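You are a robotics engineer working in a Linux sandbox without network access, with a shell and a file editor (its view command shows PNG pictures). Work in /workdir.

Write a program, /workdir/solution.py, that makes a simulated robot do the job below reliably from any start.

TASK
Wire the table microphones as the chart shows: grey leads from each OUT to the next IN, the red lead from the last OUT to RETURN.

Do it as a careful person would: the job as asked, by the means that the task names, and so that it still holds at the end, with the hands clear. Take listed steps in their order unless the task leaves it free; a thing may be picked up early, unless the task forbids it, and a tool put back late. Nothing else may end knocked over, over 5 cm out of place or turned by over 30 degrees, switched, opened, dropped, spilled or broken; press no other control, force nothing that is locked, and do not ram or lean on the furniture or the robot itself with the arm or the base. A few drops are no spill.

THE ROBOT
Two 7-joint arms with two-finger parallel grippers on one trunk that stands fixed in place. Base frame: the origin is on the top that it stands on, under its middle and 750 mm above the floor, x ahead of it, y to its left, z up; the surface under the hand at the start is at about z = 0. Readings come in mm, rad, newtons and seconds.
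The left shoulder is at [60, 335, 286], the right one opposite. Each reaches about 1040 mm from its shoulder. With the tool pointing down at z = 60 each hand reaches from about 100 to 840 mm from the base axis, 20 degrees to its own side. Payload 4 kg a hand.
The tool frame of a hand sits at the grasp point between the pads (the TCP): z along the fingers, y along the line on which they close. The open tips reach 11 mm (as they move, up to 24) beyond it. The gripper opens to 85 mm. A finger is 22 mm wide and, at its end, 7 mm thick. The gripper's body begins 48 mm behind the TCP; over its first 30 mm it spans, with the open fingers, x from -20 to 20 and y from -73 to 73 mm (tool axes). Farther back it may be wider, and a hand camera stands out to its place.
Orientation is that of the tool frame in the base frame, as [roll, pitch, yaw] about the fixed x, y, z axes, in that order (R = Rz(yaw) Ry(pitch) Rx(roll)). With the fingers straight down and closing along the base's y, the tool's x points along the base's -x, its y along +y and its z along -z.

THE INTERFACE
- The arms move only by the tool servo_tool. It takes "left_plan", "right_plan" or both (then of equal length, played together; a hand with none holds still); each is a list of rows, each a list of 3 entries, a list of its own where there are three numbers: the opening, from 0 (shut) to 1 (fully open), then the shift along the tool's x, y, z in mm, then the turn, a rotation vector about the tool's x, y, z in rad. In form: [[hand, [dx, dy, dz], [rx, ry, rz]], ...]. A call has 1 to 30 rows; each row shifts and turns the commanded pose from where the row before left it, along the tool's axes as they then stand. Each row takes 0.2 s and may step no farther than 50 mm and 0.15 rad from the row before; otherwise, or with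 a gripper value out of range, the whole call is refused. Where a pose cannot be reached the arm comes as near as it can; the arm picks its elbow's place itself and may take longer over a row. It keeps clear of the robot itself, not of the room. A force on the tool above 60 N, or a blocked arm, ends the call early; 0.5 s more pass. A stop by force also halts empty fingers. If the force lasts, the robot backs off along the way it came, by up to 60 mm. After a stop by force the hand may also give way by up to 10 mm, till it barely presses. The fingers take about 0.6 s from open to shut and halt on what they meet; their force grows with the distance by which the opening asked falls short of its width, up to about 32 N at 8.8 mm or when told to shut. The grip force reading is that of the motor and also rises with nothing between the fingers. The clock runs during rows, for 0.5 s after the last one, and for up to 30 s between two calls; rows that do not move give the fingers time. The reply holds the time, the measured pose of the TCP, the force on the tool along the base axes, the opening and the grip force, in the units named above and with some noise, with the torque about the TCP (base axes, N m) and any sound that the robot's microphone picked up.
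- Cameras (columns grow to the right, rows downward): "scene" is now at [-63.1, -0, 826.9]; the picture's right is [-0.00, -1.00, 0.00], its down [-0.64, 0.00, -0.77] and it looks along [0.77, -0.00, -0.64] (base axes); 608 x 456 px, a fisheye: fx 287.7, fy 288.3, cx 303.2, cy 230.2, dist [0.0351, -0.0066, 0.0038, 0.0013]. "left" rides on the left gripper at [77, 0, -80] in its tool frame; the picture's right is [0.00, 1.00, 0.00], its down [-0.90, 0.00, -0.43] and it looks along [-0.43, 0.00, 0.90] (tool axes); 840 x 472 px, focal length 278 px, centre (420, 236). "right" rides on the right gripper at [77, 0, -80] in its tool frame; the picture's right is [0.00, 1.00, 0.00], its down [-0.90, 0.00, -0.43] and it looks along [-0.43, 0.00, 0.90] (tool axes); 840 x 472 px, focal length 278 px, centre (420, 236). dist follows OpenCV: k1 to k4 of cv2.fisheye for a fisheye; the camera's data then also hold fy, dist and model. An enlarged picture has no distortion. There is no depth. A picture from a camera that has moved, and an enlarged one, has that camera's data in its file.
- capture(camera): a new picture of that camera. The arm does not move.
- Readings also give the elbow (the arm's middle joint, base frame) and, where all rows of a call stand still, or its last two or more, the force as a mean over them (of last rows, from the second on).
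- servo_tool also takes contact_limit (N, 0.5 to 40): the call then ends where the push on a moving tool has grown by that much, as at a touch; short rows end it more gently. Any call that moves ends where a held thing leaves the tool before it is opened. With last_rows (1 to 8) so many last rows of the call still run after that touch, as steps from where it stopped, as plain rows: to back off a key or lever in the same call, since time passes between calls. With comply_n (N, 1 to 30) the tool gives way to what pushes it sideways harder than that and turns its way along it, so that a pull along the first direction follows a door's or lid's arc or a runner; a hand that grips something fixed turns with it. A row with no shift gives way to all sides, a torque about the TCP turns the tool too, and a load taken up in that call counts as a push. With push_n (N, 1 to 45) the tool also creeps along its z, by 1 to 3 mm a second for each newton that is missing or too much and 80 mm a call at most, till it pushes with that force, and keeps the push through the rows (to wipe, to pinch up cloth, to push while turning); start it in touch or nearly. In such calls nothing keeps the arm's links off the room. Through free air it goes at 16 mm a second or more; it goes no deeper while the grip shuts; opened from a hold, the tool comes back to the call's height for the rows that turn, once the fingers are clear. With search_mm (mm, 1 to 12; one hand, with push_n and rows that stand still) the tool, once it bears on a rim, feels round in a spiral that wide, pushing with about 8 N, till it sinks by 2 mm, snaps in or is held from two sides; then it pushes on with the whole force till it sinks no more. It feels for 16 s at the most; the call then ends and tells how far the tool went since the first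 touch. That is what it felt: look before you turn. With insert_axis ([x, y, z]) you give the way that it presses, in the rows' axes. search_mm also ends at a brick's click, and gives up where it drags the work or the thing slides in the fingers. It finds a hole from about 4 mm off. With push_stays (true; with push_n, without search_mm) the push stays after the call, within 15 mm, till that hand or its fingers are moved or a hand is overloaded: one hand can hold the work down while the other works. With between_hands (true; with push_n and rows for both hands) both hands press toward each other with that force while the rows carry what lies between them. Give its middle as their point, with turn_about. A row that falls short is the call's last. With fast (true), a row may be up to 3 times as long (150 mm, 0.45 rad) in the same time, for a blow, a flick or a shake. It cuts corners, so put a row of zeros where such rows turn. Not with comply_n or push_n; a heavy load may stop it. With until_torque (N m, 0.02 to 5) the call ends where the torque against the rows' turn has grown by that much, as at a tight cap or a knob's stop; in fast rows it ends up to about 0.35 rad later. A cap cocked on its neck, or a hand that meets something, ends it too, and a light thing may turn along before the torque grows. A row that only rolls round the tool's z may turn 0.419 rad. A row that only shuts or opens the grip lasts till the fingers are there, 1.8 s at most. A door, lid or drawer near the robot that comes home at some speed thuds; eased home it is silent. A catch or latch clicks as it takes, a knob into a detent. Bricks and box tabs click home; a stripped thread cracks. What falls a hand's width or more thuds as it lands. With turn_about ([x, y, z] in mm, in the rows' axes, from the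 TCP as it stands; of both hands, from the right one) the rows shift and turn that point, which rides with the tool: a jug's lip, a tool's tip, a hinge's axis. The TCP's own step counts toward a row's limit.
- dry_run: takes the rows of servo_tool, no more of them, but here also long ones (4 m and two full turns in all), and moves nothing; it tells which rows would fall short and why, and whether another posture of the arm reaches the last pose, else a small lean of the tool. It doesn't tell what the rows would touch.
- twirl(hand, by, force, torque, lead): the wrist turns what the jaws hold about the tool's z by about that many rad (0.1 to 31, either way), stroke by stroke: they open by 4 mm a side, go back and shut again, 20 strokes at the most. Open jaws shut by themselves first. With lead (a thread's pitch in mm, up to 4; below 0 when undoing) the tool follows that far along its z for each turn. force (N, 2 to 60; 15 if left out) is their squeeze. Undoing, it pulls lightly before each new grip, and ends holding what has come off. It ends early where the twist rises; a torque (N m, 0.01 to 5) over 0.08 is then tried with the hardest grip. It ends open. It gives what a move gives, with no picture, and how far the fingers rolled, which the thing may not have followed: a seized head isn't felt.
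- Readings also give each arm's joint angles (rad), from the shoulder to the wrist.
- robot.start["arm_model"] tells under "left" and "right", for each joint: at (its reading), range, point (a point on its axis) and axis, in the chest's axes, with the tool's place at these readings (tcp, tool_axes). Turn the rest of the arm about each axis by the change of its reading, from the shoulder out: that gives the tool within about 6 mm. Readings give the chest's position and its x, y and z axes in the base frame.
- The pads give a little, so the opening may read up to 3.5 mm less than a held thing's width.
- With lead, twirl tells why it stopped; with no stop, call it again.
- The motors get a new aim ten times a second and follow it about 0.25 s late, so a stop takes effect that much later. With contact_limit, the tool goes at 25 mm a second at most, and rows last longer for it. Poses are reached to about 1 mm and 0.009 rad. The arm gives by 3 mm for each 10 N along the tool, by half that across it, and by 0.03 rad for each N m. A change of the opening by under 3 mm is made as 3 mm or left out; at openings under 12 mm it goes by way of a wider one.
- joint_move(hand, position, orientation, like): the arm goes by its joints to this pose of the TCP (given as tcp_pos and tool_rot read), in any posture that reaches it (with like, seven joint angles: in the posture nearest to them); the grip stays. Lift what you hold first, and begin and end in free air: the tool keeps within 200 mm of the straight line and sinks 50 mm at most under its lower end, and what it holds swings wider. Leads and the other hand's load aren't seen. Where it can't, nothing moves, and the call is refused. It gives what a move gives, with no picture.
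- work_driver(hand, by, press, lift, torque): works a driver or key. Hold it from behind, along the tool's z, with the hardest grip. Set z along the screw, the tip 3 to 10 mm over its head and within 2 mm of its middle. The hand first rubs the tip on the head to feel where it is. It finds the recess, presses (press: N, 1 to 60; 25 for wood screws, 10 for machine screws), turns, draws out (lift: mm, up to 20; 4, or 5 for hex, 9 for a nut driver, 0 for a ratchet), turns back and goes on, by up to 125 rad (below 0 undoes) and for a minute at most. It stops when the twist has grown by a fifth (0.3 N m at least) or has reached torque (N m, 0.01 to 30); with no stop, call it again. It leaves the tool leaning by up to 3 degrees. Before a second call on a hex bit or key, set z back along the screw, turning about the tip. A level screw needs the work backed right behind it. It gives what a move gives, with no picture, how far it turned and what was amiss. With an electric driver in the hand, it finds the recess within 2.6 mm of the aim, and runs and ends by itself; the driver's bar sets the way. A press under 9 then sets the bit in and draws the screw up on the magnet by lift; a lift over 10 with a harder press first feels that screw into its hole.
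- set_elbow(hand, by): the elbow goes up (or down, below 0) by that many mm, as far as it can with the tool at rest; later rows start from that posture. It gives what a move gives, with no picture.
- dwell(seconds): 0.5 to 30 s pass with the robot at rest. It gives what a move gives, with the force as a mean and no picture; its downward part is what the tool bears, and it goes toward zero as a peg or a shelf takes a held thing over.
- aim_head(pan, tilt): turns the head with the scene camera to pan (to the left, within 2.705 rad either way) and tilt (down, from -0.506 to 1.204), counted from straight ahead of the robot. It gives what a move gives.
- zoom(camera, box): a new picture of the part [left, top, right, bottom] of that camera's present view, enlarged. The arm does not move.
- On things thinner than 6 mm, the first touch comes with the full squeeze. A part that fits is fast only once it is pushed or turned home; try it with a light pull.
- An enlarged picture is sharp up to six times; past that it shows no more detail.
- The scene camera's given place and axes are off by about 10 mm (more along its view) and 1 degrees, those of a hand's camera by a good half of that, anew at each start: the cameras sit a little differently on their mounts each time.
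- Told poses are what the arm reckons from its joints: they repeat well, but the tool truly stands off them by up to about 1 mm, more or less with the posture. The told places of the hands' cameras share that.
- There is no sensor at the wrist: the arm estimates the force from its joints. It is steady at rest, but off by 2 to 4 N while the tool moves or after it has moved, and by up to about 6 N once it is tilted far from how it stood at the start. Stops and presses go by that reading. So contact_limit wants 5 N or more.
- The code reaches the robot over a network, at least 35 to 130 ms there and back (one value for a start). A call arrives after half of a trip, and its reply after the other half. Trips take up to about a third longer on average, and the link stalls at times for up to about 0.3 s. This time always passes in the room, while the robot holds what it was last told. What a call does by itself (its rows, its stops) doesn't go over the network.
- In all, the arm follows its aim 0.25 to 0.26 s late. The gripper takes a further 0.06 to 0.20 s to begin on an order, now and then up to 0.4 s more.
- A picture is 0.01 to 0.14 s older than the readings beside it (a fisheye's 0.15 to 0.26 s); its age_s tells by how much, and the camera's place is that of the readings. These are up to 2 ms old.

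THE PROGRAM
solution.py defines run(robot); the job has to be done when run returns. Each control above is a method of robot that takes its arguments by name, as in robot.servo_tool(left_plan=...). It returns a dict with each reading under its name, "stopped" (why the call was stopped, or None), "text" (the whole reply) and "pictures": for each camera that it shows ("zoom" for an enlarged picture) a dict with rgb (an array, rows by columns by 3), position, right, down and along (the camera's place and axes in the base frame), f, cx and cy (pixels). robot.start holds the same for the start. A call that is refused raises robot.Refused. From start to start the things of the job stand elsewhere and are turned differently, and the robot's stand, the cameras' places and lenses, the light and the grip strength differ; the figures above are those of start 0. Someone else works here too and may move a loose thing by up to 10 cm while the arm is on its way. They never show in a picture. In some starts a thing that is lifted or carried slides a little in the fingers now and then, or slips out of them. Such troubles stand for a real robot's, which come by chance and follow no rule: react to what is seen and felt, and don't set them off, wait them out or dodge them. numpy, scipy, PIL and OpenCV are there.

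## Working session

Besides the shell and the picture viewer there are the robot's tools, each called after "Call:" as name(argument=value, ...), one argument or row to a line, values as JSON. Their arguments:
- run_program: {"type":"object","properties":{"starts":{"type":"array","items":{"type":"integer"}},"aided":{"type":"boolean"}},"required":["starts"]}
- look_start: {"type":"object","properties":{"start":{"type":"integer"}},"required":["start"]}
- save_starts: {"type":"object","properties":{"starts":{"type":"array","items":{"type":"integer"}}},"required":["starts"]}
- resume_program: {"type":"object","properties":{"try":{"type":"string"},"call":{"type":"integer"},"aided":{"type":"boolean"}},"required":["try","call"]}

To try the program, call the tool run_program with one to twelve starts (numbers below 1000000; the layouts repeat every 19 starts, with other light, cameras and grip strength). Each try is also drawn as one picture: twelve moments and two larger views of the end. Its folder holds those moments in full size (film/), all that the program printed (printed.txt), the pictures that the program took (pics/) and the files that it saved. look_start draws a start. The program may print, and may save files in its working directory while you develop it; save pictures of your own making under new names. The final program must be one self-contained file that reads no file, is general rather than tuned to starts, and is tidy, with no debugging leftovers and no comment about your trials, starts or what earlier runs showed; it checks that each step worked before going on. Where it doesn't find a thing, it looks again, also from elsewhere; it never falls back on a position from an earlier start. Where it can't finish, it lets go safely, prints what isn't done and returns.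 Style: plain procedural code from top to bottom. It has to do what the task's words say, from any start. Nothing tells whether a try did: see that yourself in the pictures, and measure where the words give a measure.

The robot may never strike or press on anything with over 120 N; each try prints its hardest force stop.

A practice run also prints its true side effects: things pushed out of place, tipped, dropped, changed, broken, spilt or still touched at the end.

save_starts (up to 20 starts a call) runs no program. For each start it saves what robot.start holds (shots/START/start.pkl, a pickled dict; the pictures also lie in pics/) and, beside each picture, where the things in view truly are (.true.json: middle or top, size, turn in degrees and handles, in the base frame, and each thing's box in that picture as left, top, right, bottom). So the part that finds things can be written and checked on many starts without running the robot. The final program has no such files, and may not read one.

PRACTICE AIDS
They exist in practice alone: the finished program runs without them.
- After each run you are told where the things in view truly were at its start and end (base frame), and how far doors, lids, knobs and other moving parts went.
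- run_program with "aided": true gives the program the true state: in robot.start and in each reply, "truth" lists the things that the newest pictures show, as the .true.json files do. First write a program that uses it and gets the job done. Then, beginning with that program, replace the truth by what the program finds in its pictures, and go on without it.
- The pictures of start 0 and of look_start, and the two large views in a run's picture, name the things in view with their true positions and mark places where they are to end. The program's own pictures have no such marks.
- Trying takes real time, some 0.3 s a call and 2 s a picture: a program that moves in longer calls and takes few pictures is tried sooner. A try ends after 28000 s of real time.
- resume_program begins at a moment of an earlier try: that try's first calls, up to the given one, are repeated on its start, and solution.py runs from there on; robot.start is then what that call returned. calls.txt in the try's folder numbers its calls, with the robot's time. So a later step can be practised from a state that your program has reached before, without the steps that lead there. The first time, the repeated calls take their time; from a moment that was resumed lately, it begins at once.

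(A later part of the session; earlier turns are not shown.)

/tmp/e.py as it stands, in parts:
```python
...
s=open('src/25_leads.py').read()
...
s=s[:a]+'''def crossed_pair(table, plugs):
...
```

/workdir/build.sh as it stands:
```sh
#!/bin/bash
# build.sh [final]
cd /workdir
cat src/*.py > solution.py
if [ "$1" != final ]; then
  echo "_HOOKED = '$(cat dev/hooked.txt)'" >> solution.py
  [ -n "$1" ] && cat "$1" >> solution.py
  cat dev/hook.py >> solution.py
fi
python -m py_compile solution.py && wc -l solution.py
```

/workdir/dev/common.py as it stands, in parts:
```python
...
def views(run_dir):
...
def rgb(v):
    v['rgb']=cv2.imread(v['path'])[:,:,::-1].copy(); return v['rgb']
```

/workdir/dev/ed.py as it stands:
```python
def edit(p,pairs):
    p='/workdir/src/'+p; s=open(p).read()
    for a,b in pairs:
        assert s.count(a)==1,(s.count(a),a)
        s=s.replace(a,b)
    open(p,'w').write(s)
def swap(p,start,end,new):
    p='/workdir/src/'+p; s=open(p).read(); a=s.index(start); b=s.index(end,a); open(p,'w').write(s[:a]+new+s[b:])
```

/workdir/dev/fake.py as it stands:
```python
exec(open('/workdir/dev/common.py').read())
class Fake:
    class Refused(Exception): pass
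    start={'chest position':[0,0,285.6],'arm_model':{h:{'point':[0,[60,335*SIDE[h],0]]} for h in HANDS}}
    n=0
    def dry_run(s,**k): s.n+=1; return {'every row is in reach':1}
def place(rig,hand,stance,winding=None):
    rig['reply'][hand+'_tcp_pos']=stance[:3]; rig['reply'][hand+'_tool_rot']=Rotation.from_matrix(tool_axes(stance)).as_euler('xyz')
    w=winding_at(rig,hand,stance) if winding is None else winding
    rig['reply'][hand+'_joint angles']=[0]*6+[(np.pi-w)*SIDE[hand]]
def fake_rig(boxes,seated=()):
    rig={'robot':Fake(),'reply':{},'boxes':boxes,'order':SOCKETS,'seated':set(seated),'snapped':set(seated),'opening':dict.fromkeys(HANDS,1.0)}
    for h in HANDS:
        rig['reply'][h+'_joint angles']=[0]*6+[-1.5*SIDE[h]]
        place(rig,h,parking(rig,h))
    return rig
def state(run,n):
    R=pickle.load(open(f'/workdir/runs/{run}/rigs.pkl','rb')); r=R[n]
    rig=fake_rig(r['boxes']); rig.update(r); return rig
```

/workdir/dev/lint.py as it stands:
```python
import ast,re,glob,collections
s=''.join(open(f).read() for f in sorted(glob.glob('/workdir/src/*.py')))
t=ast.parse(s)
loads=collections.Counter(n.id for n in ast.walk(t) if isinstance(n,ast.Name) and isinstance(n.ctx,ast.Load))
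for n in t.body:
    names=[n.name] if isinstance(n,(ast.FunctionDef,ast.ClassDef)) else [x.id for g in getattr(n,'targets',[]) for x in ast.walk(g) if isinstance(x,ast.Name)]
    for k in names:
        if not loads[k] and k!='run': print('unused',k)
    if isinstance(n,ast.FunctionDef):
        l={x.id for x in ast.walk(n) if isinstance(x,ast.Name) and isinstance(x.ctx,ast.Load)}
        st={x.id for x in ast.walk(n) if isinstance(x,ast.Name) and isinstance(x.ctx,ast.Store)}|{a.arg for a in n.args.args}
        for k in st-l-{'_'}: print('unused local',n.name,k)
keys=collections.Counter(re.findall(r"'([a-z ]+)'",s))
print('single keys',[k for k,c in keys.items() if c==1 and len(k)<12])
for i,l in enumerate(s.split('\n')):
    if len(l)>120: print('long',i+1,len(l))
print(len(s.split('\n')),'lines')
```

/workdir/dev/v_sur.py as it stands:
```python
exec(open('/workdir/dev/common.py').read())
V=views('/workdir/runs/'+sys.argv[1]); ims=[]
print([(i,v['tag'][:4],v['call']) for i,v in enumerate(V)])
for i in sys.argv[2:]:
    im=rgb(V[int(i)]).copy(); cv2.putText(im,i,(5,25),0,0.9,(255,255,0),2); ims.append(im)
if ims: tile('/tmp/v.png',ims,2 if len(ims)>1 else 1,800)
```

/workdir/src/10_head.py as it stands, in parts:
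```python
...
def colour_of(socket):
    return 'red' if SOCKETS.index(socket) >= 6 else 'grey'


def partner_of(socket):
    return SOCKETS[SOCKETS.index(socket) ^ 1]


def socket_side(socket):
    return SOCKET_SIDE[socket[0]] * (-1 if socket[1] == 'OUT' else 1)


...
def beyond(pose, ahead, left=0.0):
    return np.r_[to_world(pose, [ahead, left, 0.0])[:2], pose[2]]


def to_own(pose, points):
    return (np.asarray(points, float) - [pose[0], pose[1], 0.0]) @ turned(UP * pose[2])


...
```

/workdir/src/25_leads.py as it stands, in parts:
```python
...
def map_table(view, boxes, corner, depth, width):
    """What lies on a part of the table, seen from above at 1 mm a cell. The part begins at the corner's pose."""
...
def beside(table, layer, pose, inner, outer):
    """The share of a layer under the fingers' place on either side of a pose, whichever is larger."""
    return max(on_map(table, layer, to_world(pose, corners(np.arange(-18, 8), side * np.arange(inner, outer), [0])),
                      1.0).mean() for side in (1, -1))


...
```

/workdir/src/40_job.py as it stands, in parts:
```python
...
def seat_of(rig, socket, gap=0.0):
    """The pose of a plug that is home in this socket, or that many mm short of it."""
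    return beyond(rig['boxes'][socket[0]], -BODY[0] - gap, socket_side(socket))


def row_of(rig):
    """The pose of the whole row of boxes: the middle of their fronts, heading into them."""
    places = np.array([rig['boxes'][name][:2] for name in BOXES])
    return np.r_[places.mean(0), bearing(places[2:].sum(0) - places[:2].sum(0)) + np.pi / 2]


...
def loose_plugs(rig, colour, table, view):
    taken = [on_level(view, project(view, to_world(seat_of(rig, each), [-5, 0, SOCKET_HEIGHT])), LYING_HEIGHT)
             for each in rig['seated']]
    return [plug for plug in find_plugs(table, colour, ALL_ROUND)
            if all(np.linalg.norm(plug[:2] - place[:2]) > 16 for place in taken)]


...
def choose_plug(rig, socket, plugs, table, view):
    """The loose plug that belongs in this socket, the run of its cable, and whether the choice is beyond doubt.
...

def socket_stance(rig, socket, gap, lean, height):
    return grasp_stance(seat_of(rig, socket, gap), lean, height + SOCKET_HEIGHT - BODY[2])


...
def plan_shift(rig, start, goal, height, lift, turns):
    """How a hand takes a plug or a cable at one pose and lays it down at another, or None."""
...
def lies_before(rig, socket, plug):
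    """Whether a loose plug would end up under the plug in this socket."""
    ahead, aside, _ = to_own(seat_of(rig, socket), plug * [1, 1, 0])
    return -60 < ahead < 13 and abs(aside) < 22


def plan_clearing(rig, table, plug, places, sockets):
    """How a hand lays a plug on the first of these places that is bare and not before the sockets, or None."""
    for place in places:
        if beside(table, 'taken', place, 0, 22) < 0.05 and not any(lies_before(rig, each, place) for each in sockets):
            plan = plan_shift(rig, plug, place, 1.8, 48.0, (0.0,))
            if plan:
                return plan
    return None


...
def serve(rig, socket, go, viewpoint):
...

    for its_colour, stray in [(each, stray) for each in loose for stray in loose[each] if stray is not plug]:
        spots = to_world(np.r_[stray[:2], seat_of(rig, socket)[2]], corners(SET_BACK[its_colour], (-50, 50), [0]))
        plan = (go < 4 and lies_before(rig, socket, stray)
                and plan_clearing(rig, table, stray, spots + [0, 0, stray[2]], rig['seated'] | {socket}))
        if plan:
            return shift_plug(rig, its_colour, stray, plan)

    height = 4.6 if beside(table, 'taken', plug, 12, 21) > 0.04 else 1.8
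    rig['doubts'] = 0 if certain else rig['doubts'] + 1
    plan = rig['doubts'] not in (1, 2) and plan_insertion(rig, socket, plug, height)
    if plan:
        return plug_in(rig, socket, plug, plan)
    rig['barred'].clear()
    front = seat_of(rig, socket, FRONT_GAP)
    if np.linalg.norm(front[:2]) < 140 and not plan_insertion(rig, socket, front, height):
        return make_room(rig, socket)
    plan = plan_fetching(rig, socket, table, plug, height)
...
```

View /tmp/v.png

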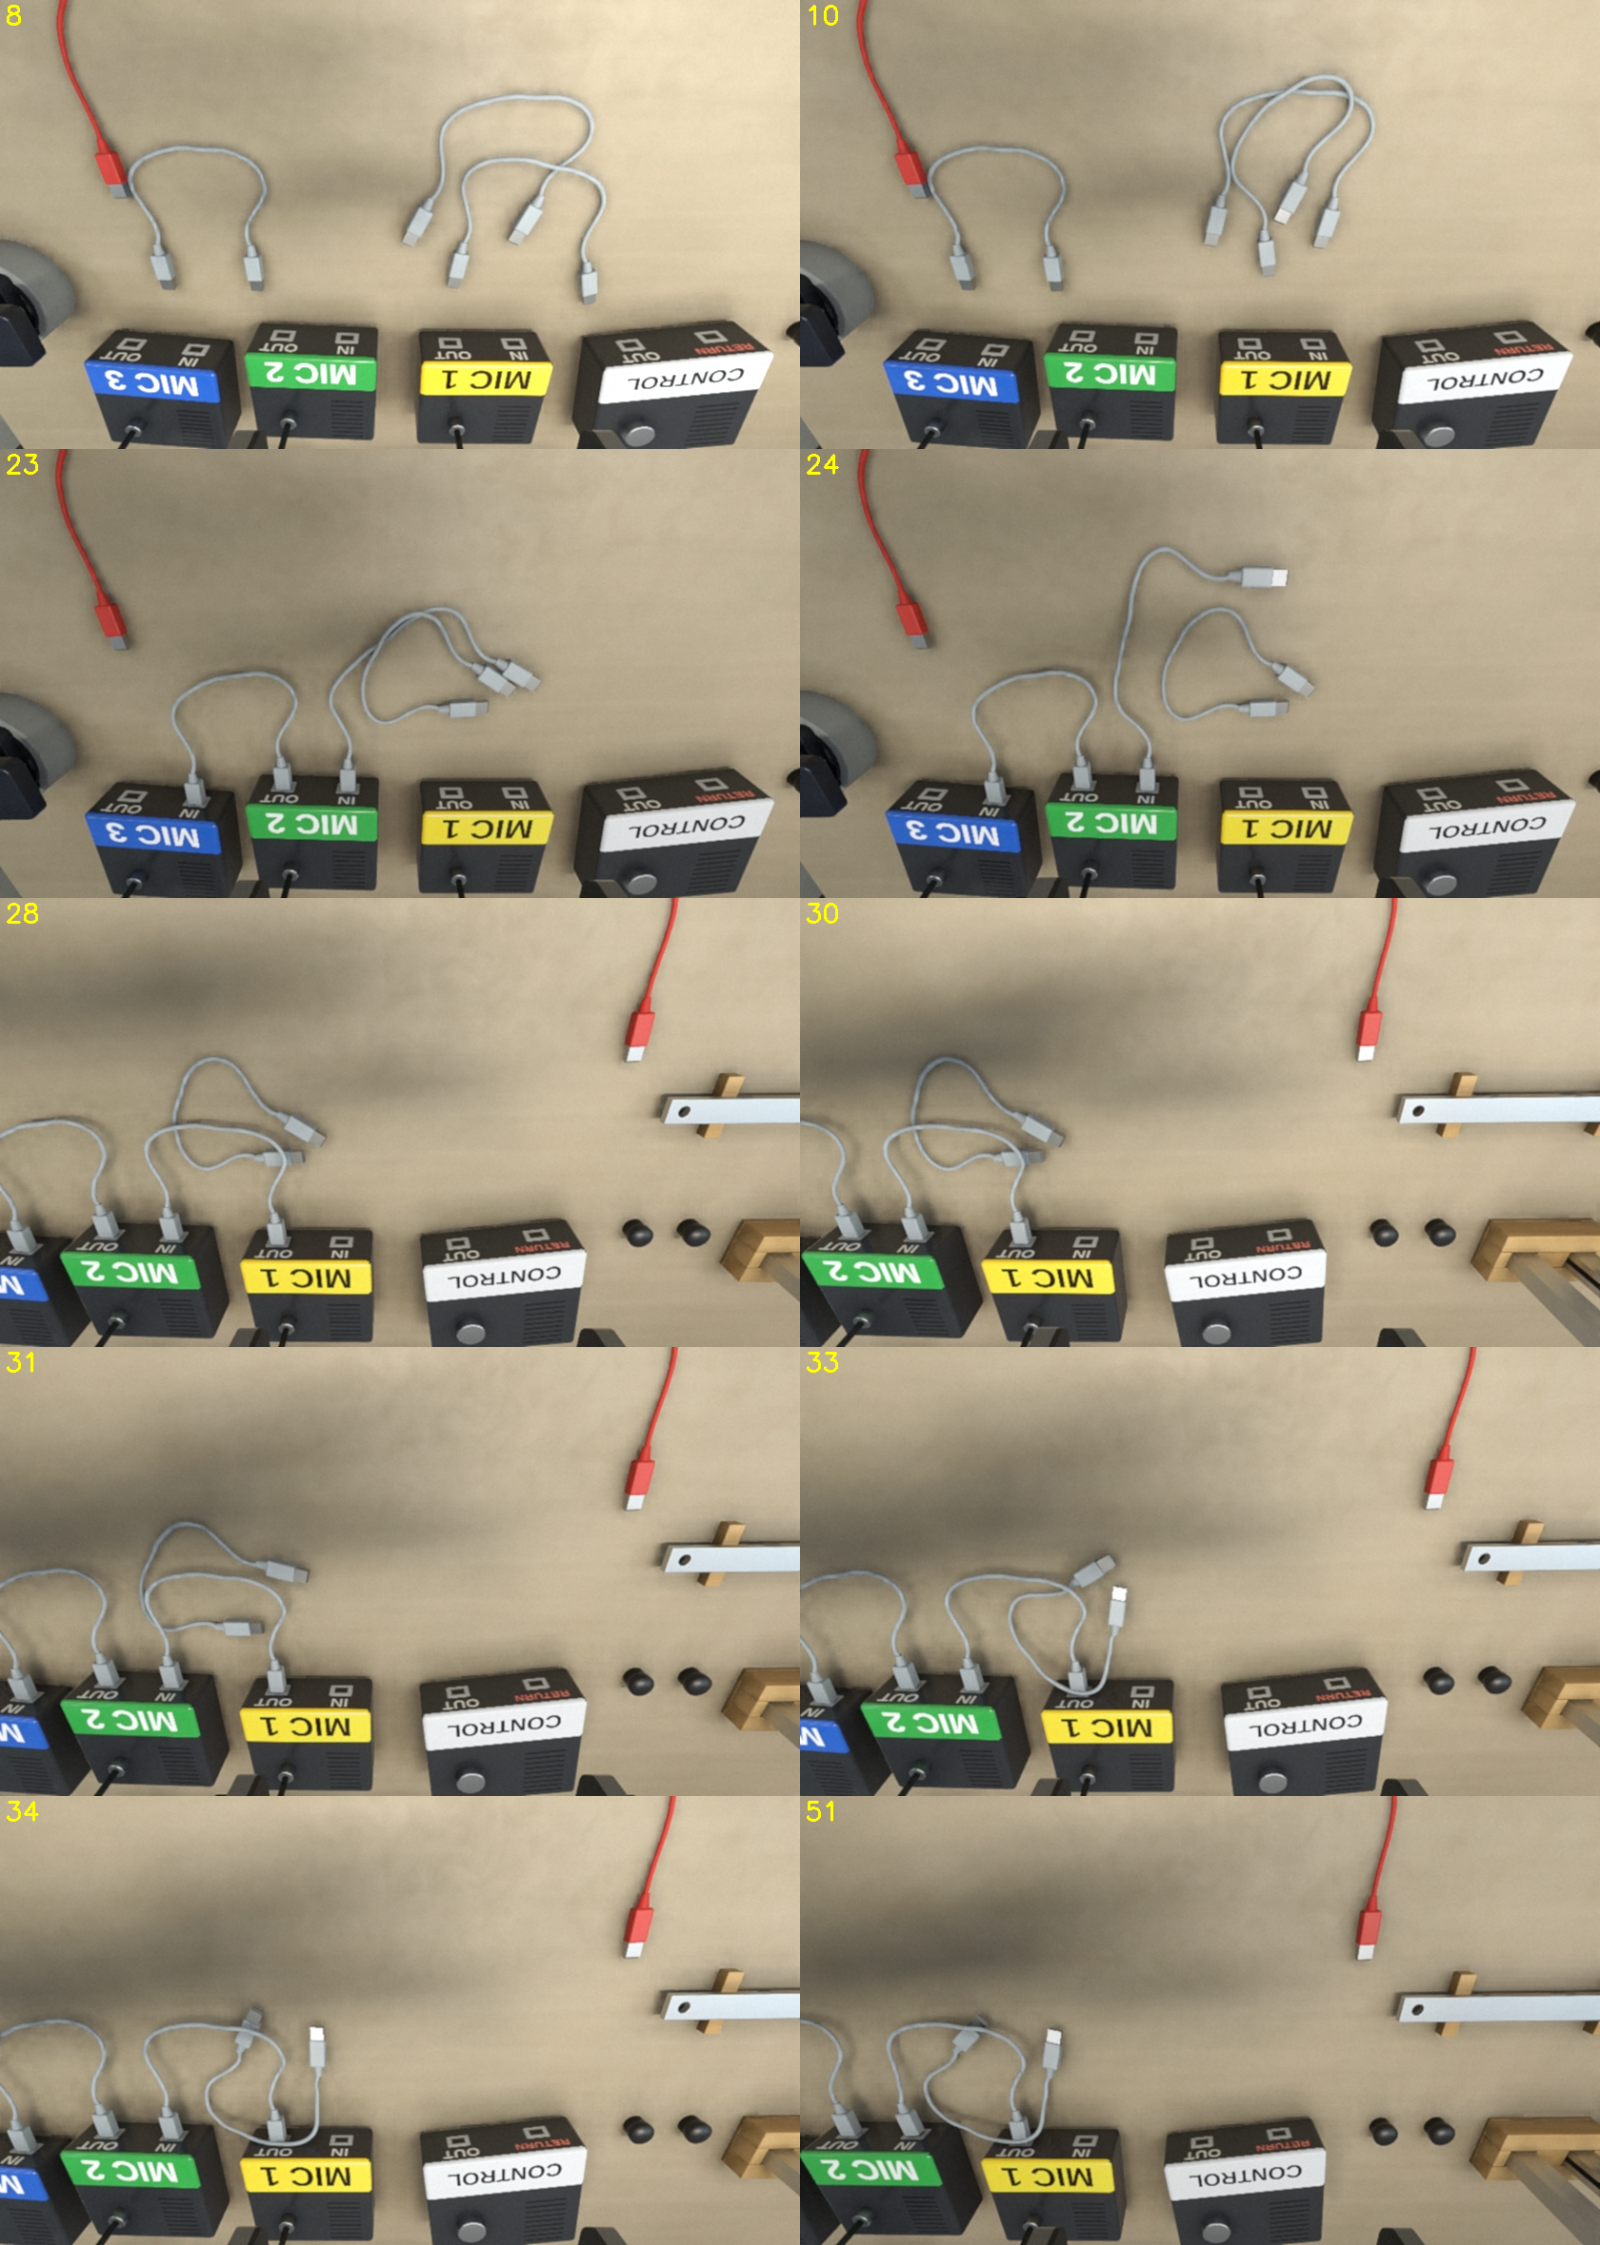

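```bash
cd /workdir && cat > dev/t_loop.py <<'EOF'
exec(open('/workdir/dev/fake.py').read())
import re
for run in sys.argv[1:]:
    V=views('/workdir/runs/'+run); out=[]
    for i,v in enumerate(V):
        if v['tag']!='survey' or not v['order']: continue
        seated=set(v['seated']); s=next((x for x in v['order'] if x not in seated),None)
        if s is None or colour_of(s)=='red' or partner_of(s) not in seated: continue
        rgb(v); rig=fake_rig(v['boxes'],seated); row=row_of(rig); m=to_own(row,v['target'])
        table=map_table(v,rig['boxes'],beyond(row,m[0]-200,m[1]-350),420,700)
        plugs=loose_plugs(rig,'grey',table,v); ch=choose_plug(rig,s,plugs,table,v)
        for p in plugs:
            if ch and p is ch[0]: continue
            a,b,_=to_own(seat_of(rig,s),p*[1,1,0]); b*=np.sign(socket_side(s))
            if -110<a<13 and -30<b<120: out.append((i,s[0][-1]+s[1][0],round(a),round(b),'*' if lies_before(rig,s,p) else ''))
    if out: print(run[4:],*out,flush=True)
EOF
(python dev/t_loop.py $(ls runs | grep -E '^031_') > /tmp/l1.txt 2>&1 &) ; python dev/t_loop.py $(ls runs | grep -E '^033_') > /tmp/l2.txt 2>&1; sleep 20; cat /tmp/l1.txt /tmp/l2.txt | cut -c1-200; grep -nE "^> (serve|sort_out)|^  > (shift_plug|pull_cable)|SCRAM" runs/036_start1023/log.txt | cut -c1-100 | head -24;  python dev/v_sur.py 036_start1023 | cut -c1-500
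```

```text
170:SCRAMBLED 4
172:> sort_out 1 0
197:  > shift_plug grey [448.1 86.87 -0.66]
213:> sort_out 2 1
236:  > shift_plug grey [444.4 86.51 -0.48]
252:> sort_out 3 2
269:  > shift_plug grey [447.3 84.44 -0.48]
285:> sort_out 4 3
303:> serve (CONTROL,OUT) 1 0
328:  > pull_cable
338:> serve (CONTROL,OUT) 2 0
400:> serve (MIC 1,IN) 1 0
469:> serve (MIC 1,OUT) 1 0
502:  > pull_cable
512:> serve (MIC 1,OUT) 2 0
577:> serve (MIC 2,IN) 1 0
622:  > shift_plug grey [393.6 19.46 -1.53]
641:> serve (MIC 2,IN) 2 0
672:  > shift_plug grey [355 12.62 -1.87]
690:> serve (MIC 2,IN) 3 0
721:  > shift_plug grey [323.3 1.34 -2.22]
738:> serve (MIC 2,IN) 4 1
767:  > pull_cable
777:> serve (MIC 2,IN) 5 0
[(0, 'surv', 11), (1, 'surv', 22), (2, 'pick', 25), (3, 'surv', 39), (4, 'surv', 54), (5, 'surv', 57), (6, 'pick', 60), (7, 'surv', 71), (8, 'pick', 74), (9, 'surv', 81), (10, 'pick', 84), (11, 'surv', 91), (12, 'pick', 94), (13, 'surv', 101), (14, 'surv', 104), (15, 'surv', 115), (16, 'meas', 120), (17, 'meas', 124), (18, 'pick', 126), (19, 'surv', 140), (20, 'meas', 145), (21, 'meas', 149), (22, 'pick', 151), (23, 'surv', 168), (24, 'surv', 179), (25, 'meas', 184), (26, 'meas', 188), (27, 'pic
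```

```bash
cd /workdir && python dev/t_loop.py 036_start1002 | cut -c1-200; python dev/v_sur.py 036_start1023 | cut -c480-900; python dev/v_sur.py 036_start1023 7 8 13 14 >/dev/null; grep -nE "^> serve|^  > shift_plug" runs/036_start1015/log.txt | head -5 | cut -c1-100
```

```text
start1002 (23, '1O', -69, -11, '') (24, '1O', -71, -11, '')
eas', 188), (27, 'pick', 190), (28, 'surv', 205), (29, 'pick', 211), (30, 'surv', 222), (31, 'pick', 225), (32, 'surv', 235), (33, 'pick', 238), (34, 'surv', 245), (35, 'surv', 256), (36, 'meas', 261), (37, 'meas', 265), (38, 'pick', 267), (39, 'surv', 286), (40, 'meas', 291), (41, 'meas', 295), (42, 'pick', 297), (43, 'surv', 311), (44, 'meas', 316), (45, 'meas', 320), (46, 'pick', 322), (47, 'surv', 336), (48, 'meas
157:> serve (MIC 3,IN) 1 0
215:> serve (MIC 3,IN) 2 1
257:> serve (MIC 3,IN) 3 0
320:> serve (MIC 2,OUT) 1 0
393:> serve (MIC 2,IN) 1 0
```

View /tmp/v.png

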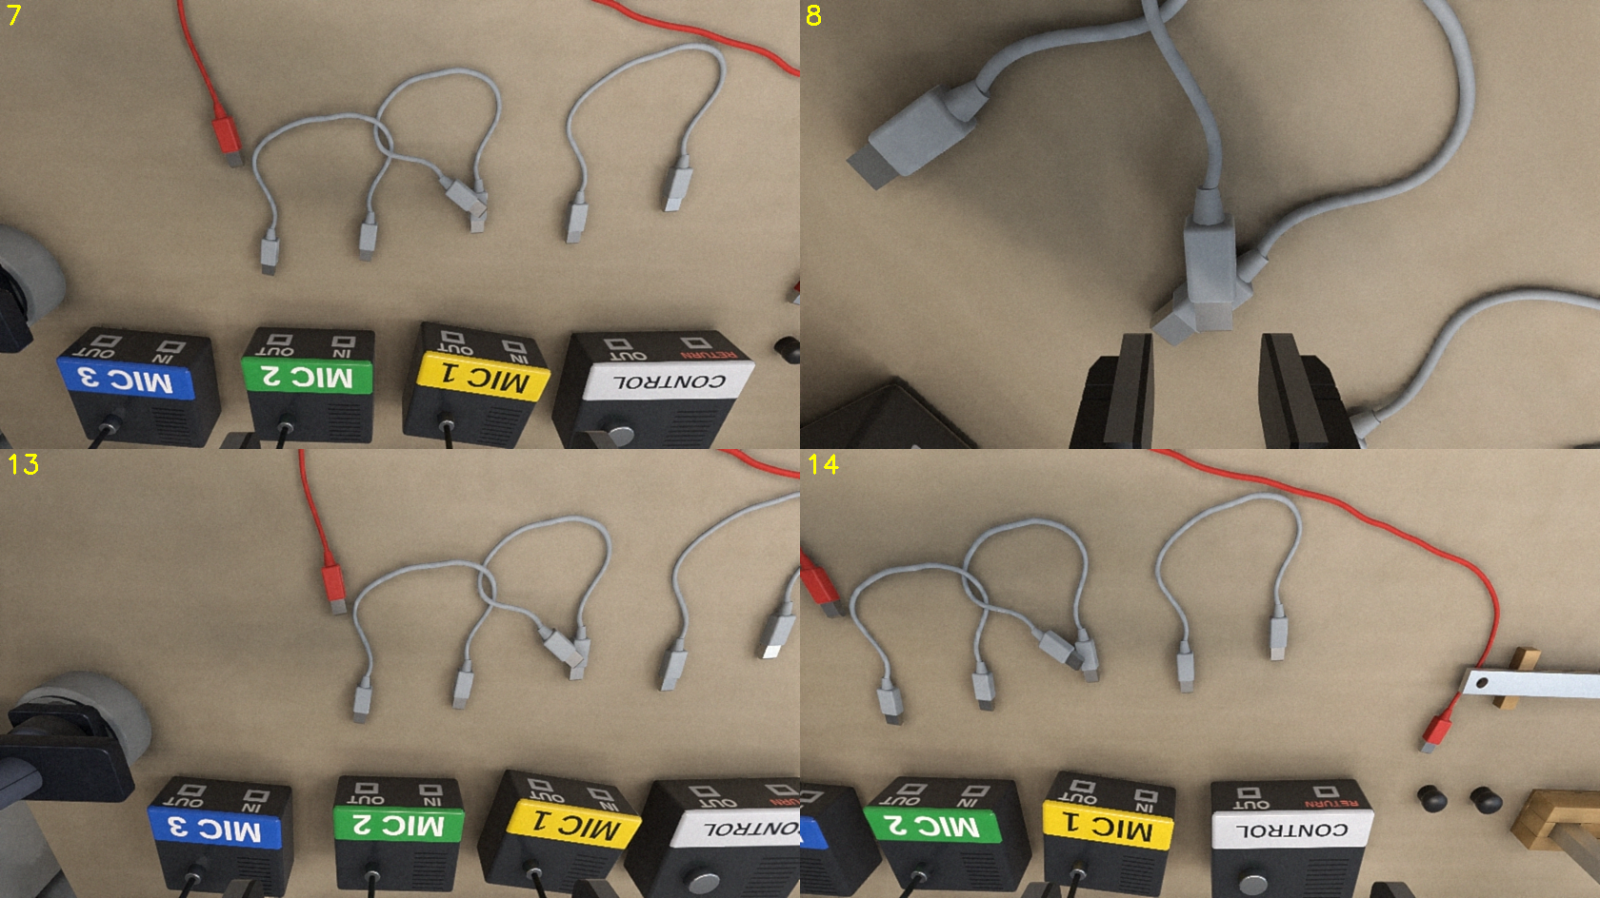

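```bash
cd /workdir && cat > /tmp/e.py <<'EOF'
exec(open('dev/ed.py').read())
edit('40_job.py',[
('''def socket_stance(rig''','''def grip_height(table, plug):
    """How high the finger tips stay at a plug: just over the table, or over a cable that lies beside it."""
    return 4.6 if beside(table, 'taken', plug, 12, 21) > 0.04 else 1.8


def socket_stance(rig'''),
("plan = plan_shift(rig, plug, place, 1.8, 48.0, (0.0,))","plan = plan_shift(rig, plug, place, grip_height(table, plug), 48.0, (0.0,))"),
("    height = 4.6 if beside(table, 'taken', plug, 12, 21) > 0.04 else 1.8\n    rig['doubts']","    height = grip_height(table, plug)\n    rig['doubts']"),
])
EOF
python /tmp/e.py && ./build.sh && python dev/lint.py && grep -n "grip_height" src/40_job.py
```

```text
1457 solution.py
unused local reachable plan
single keys ['cx', 'cy', 'xyz', 'stopped', 'point', 'down', 'along', 'position', 'snap', 'heard', ' ']
1375 lines
171:def grip_height(table, plug):
283:            plan = plan_shift(rig, plug, place, grip_height(table, plug), 48.0, (0.0,))
521:    height = grip_height(table, plug)
```

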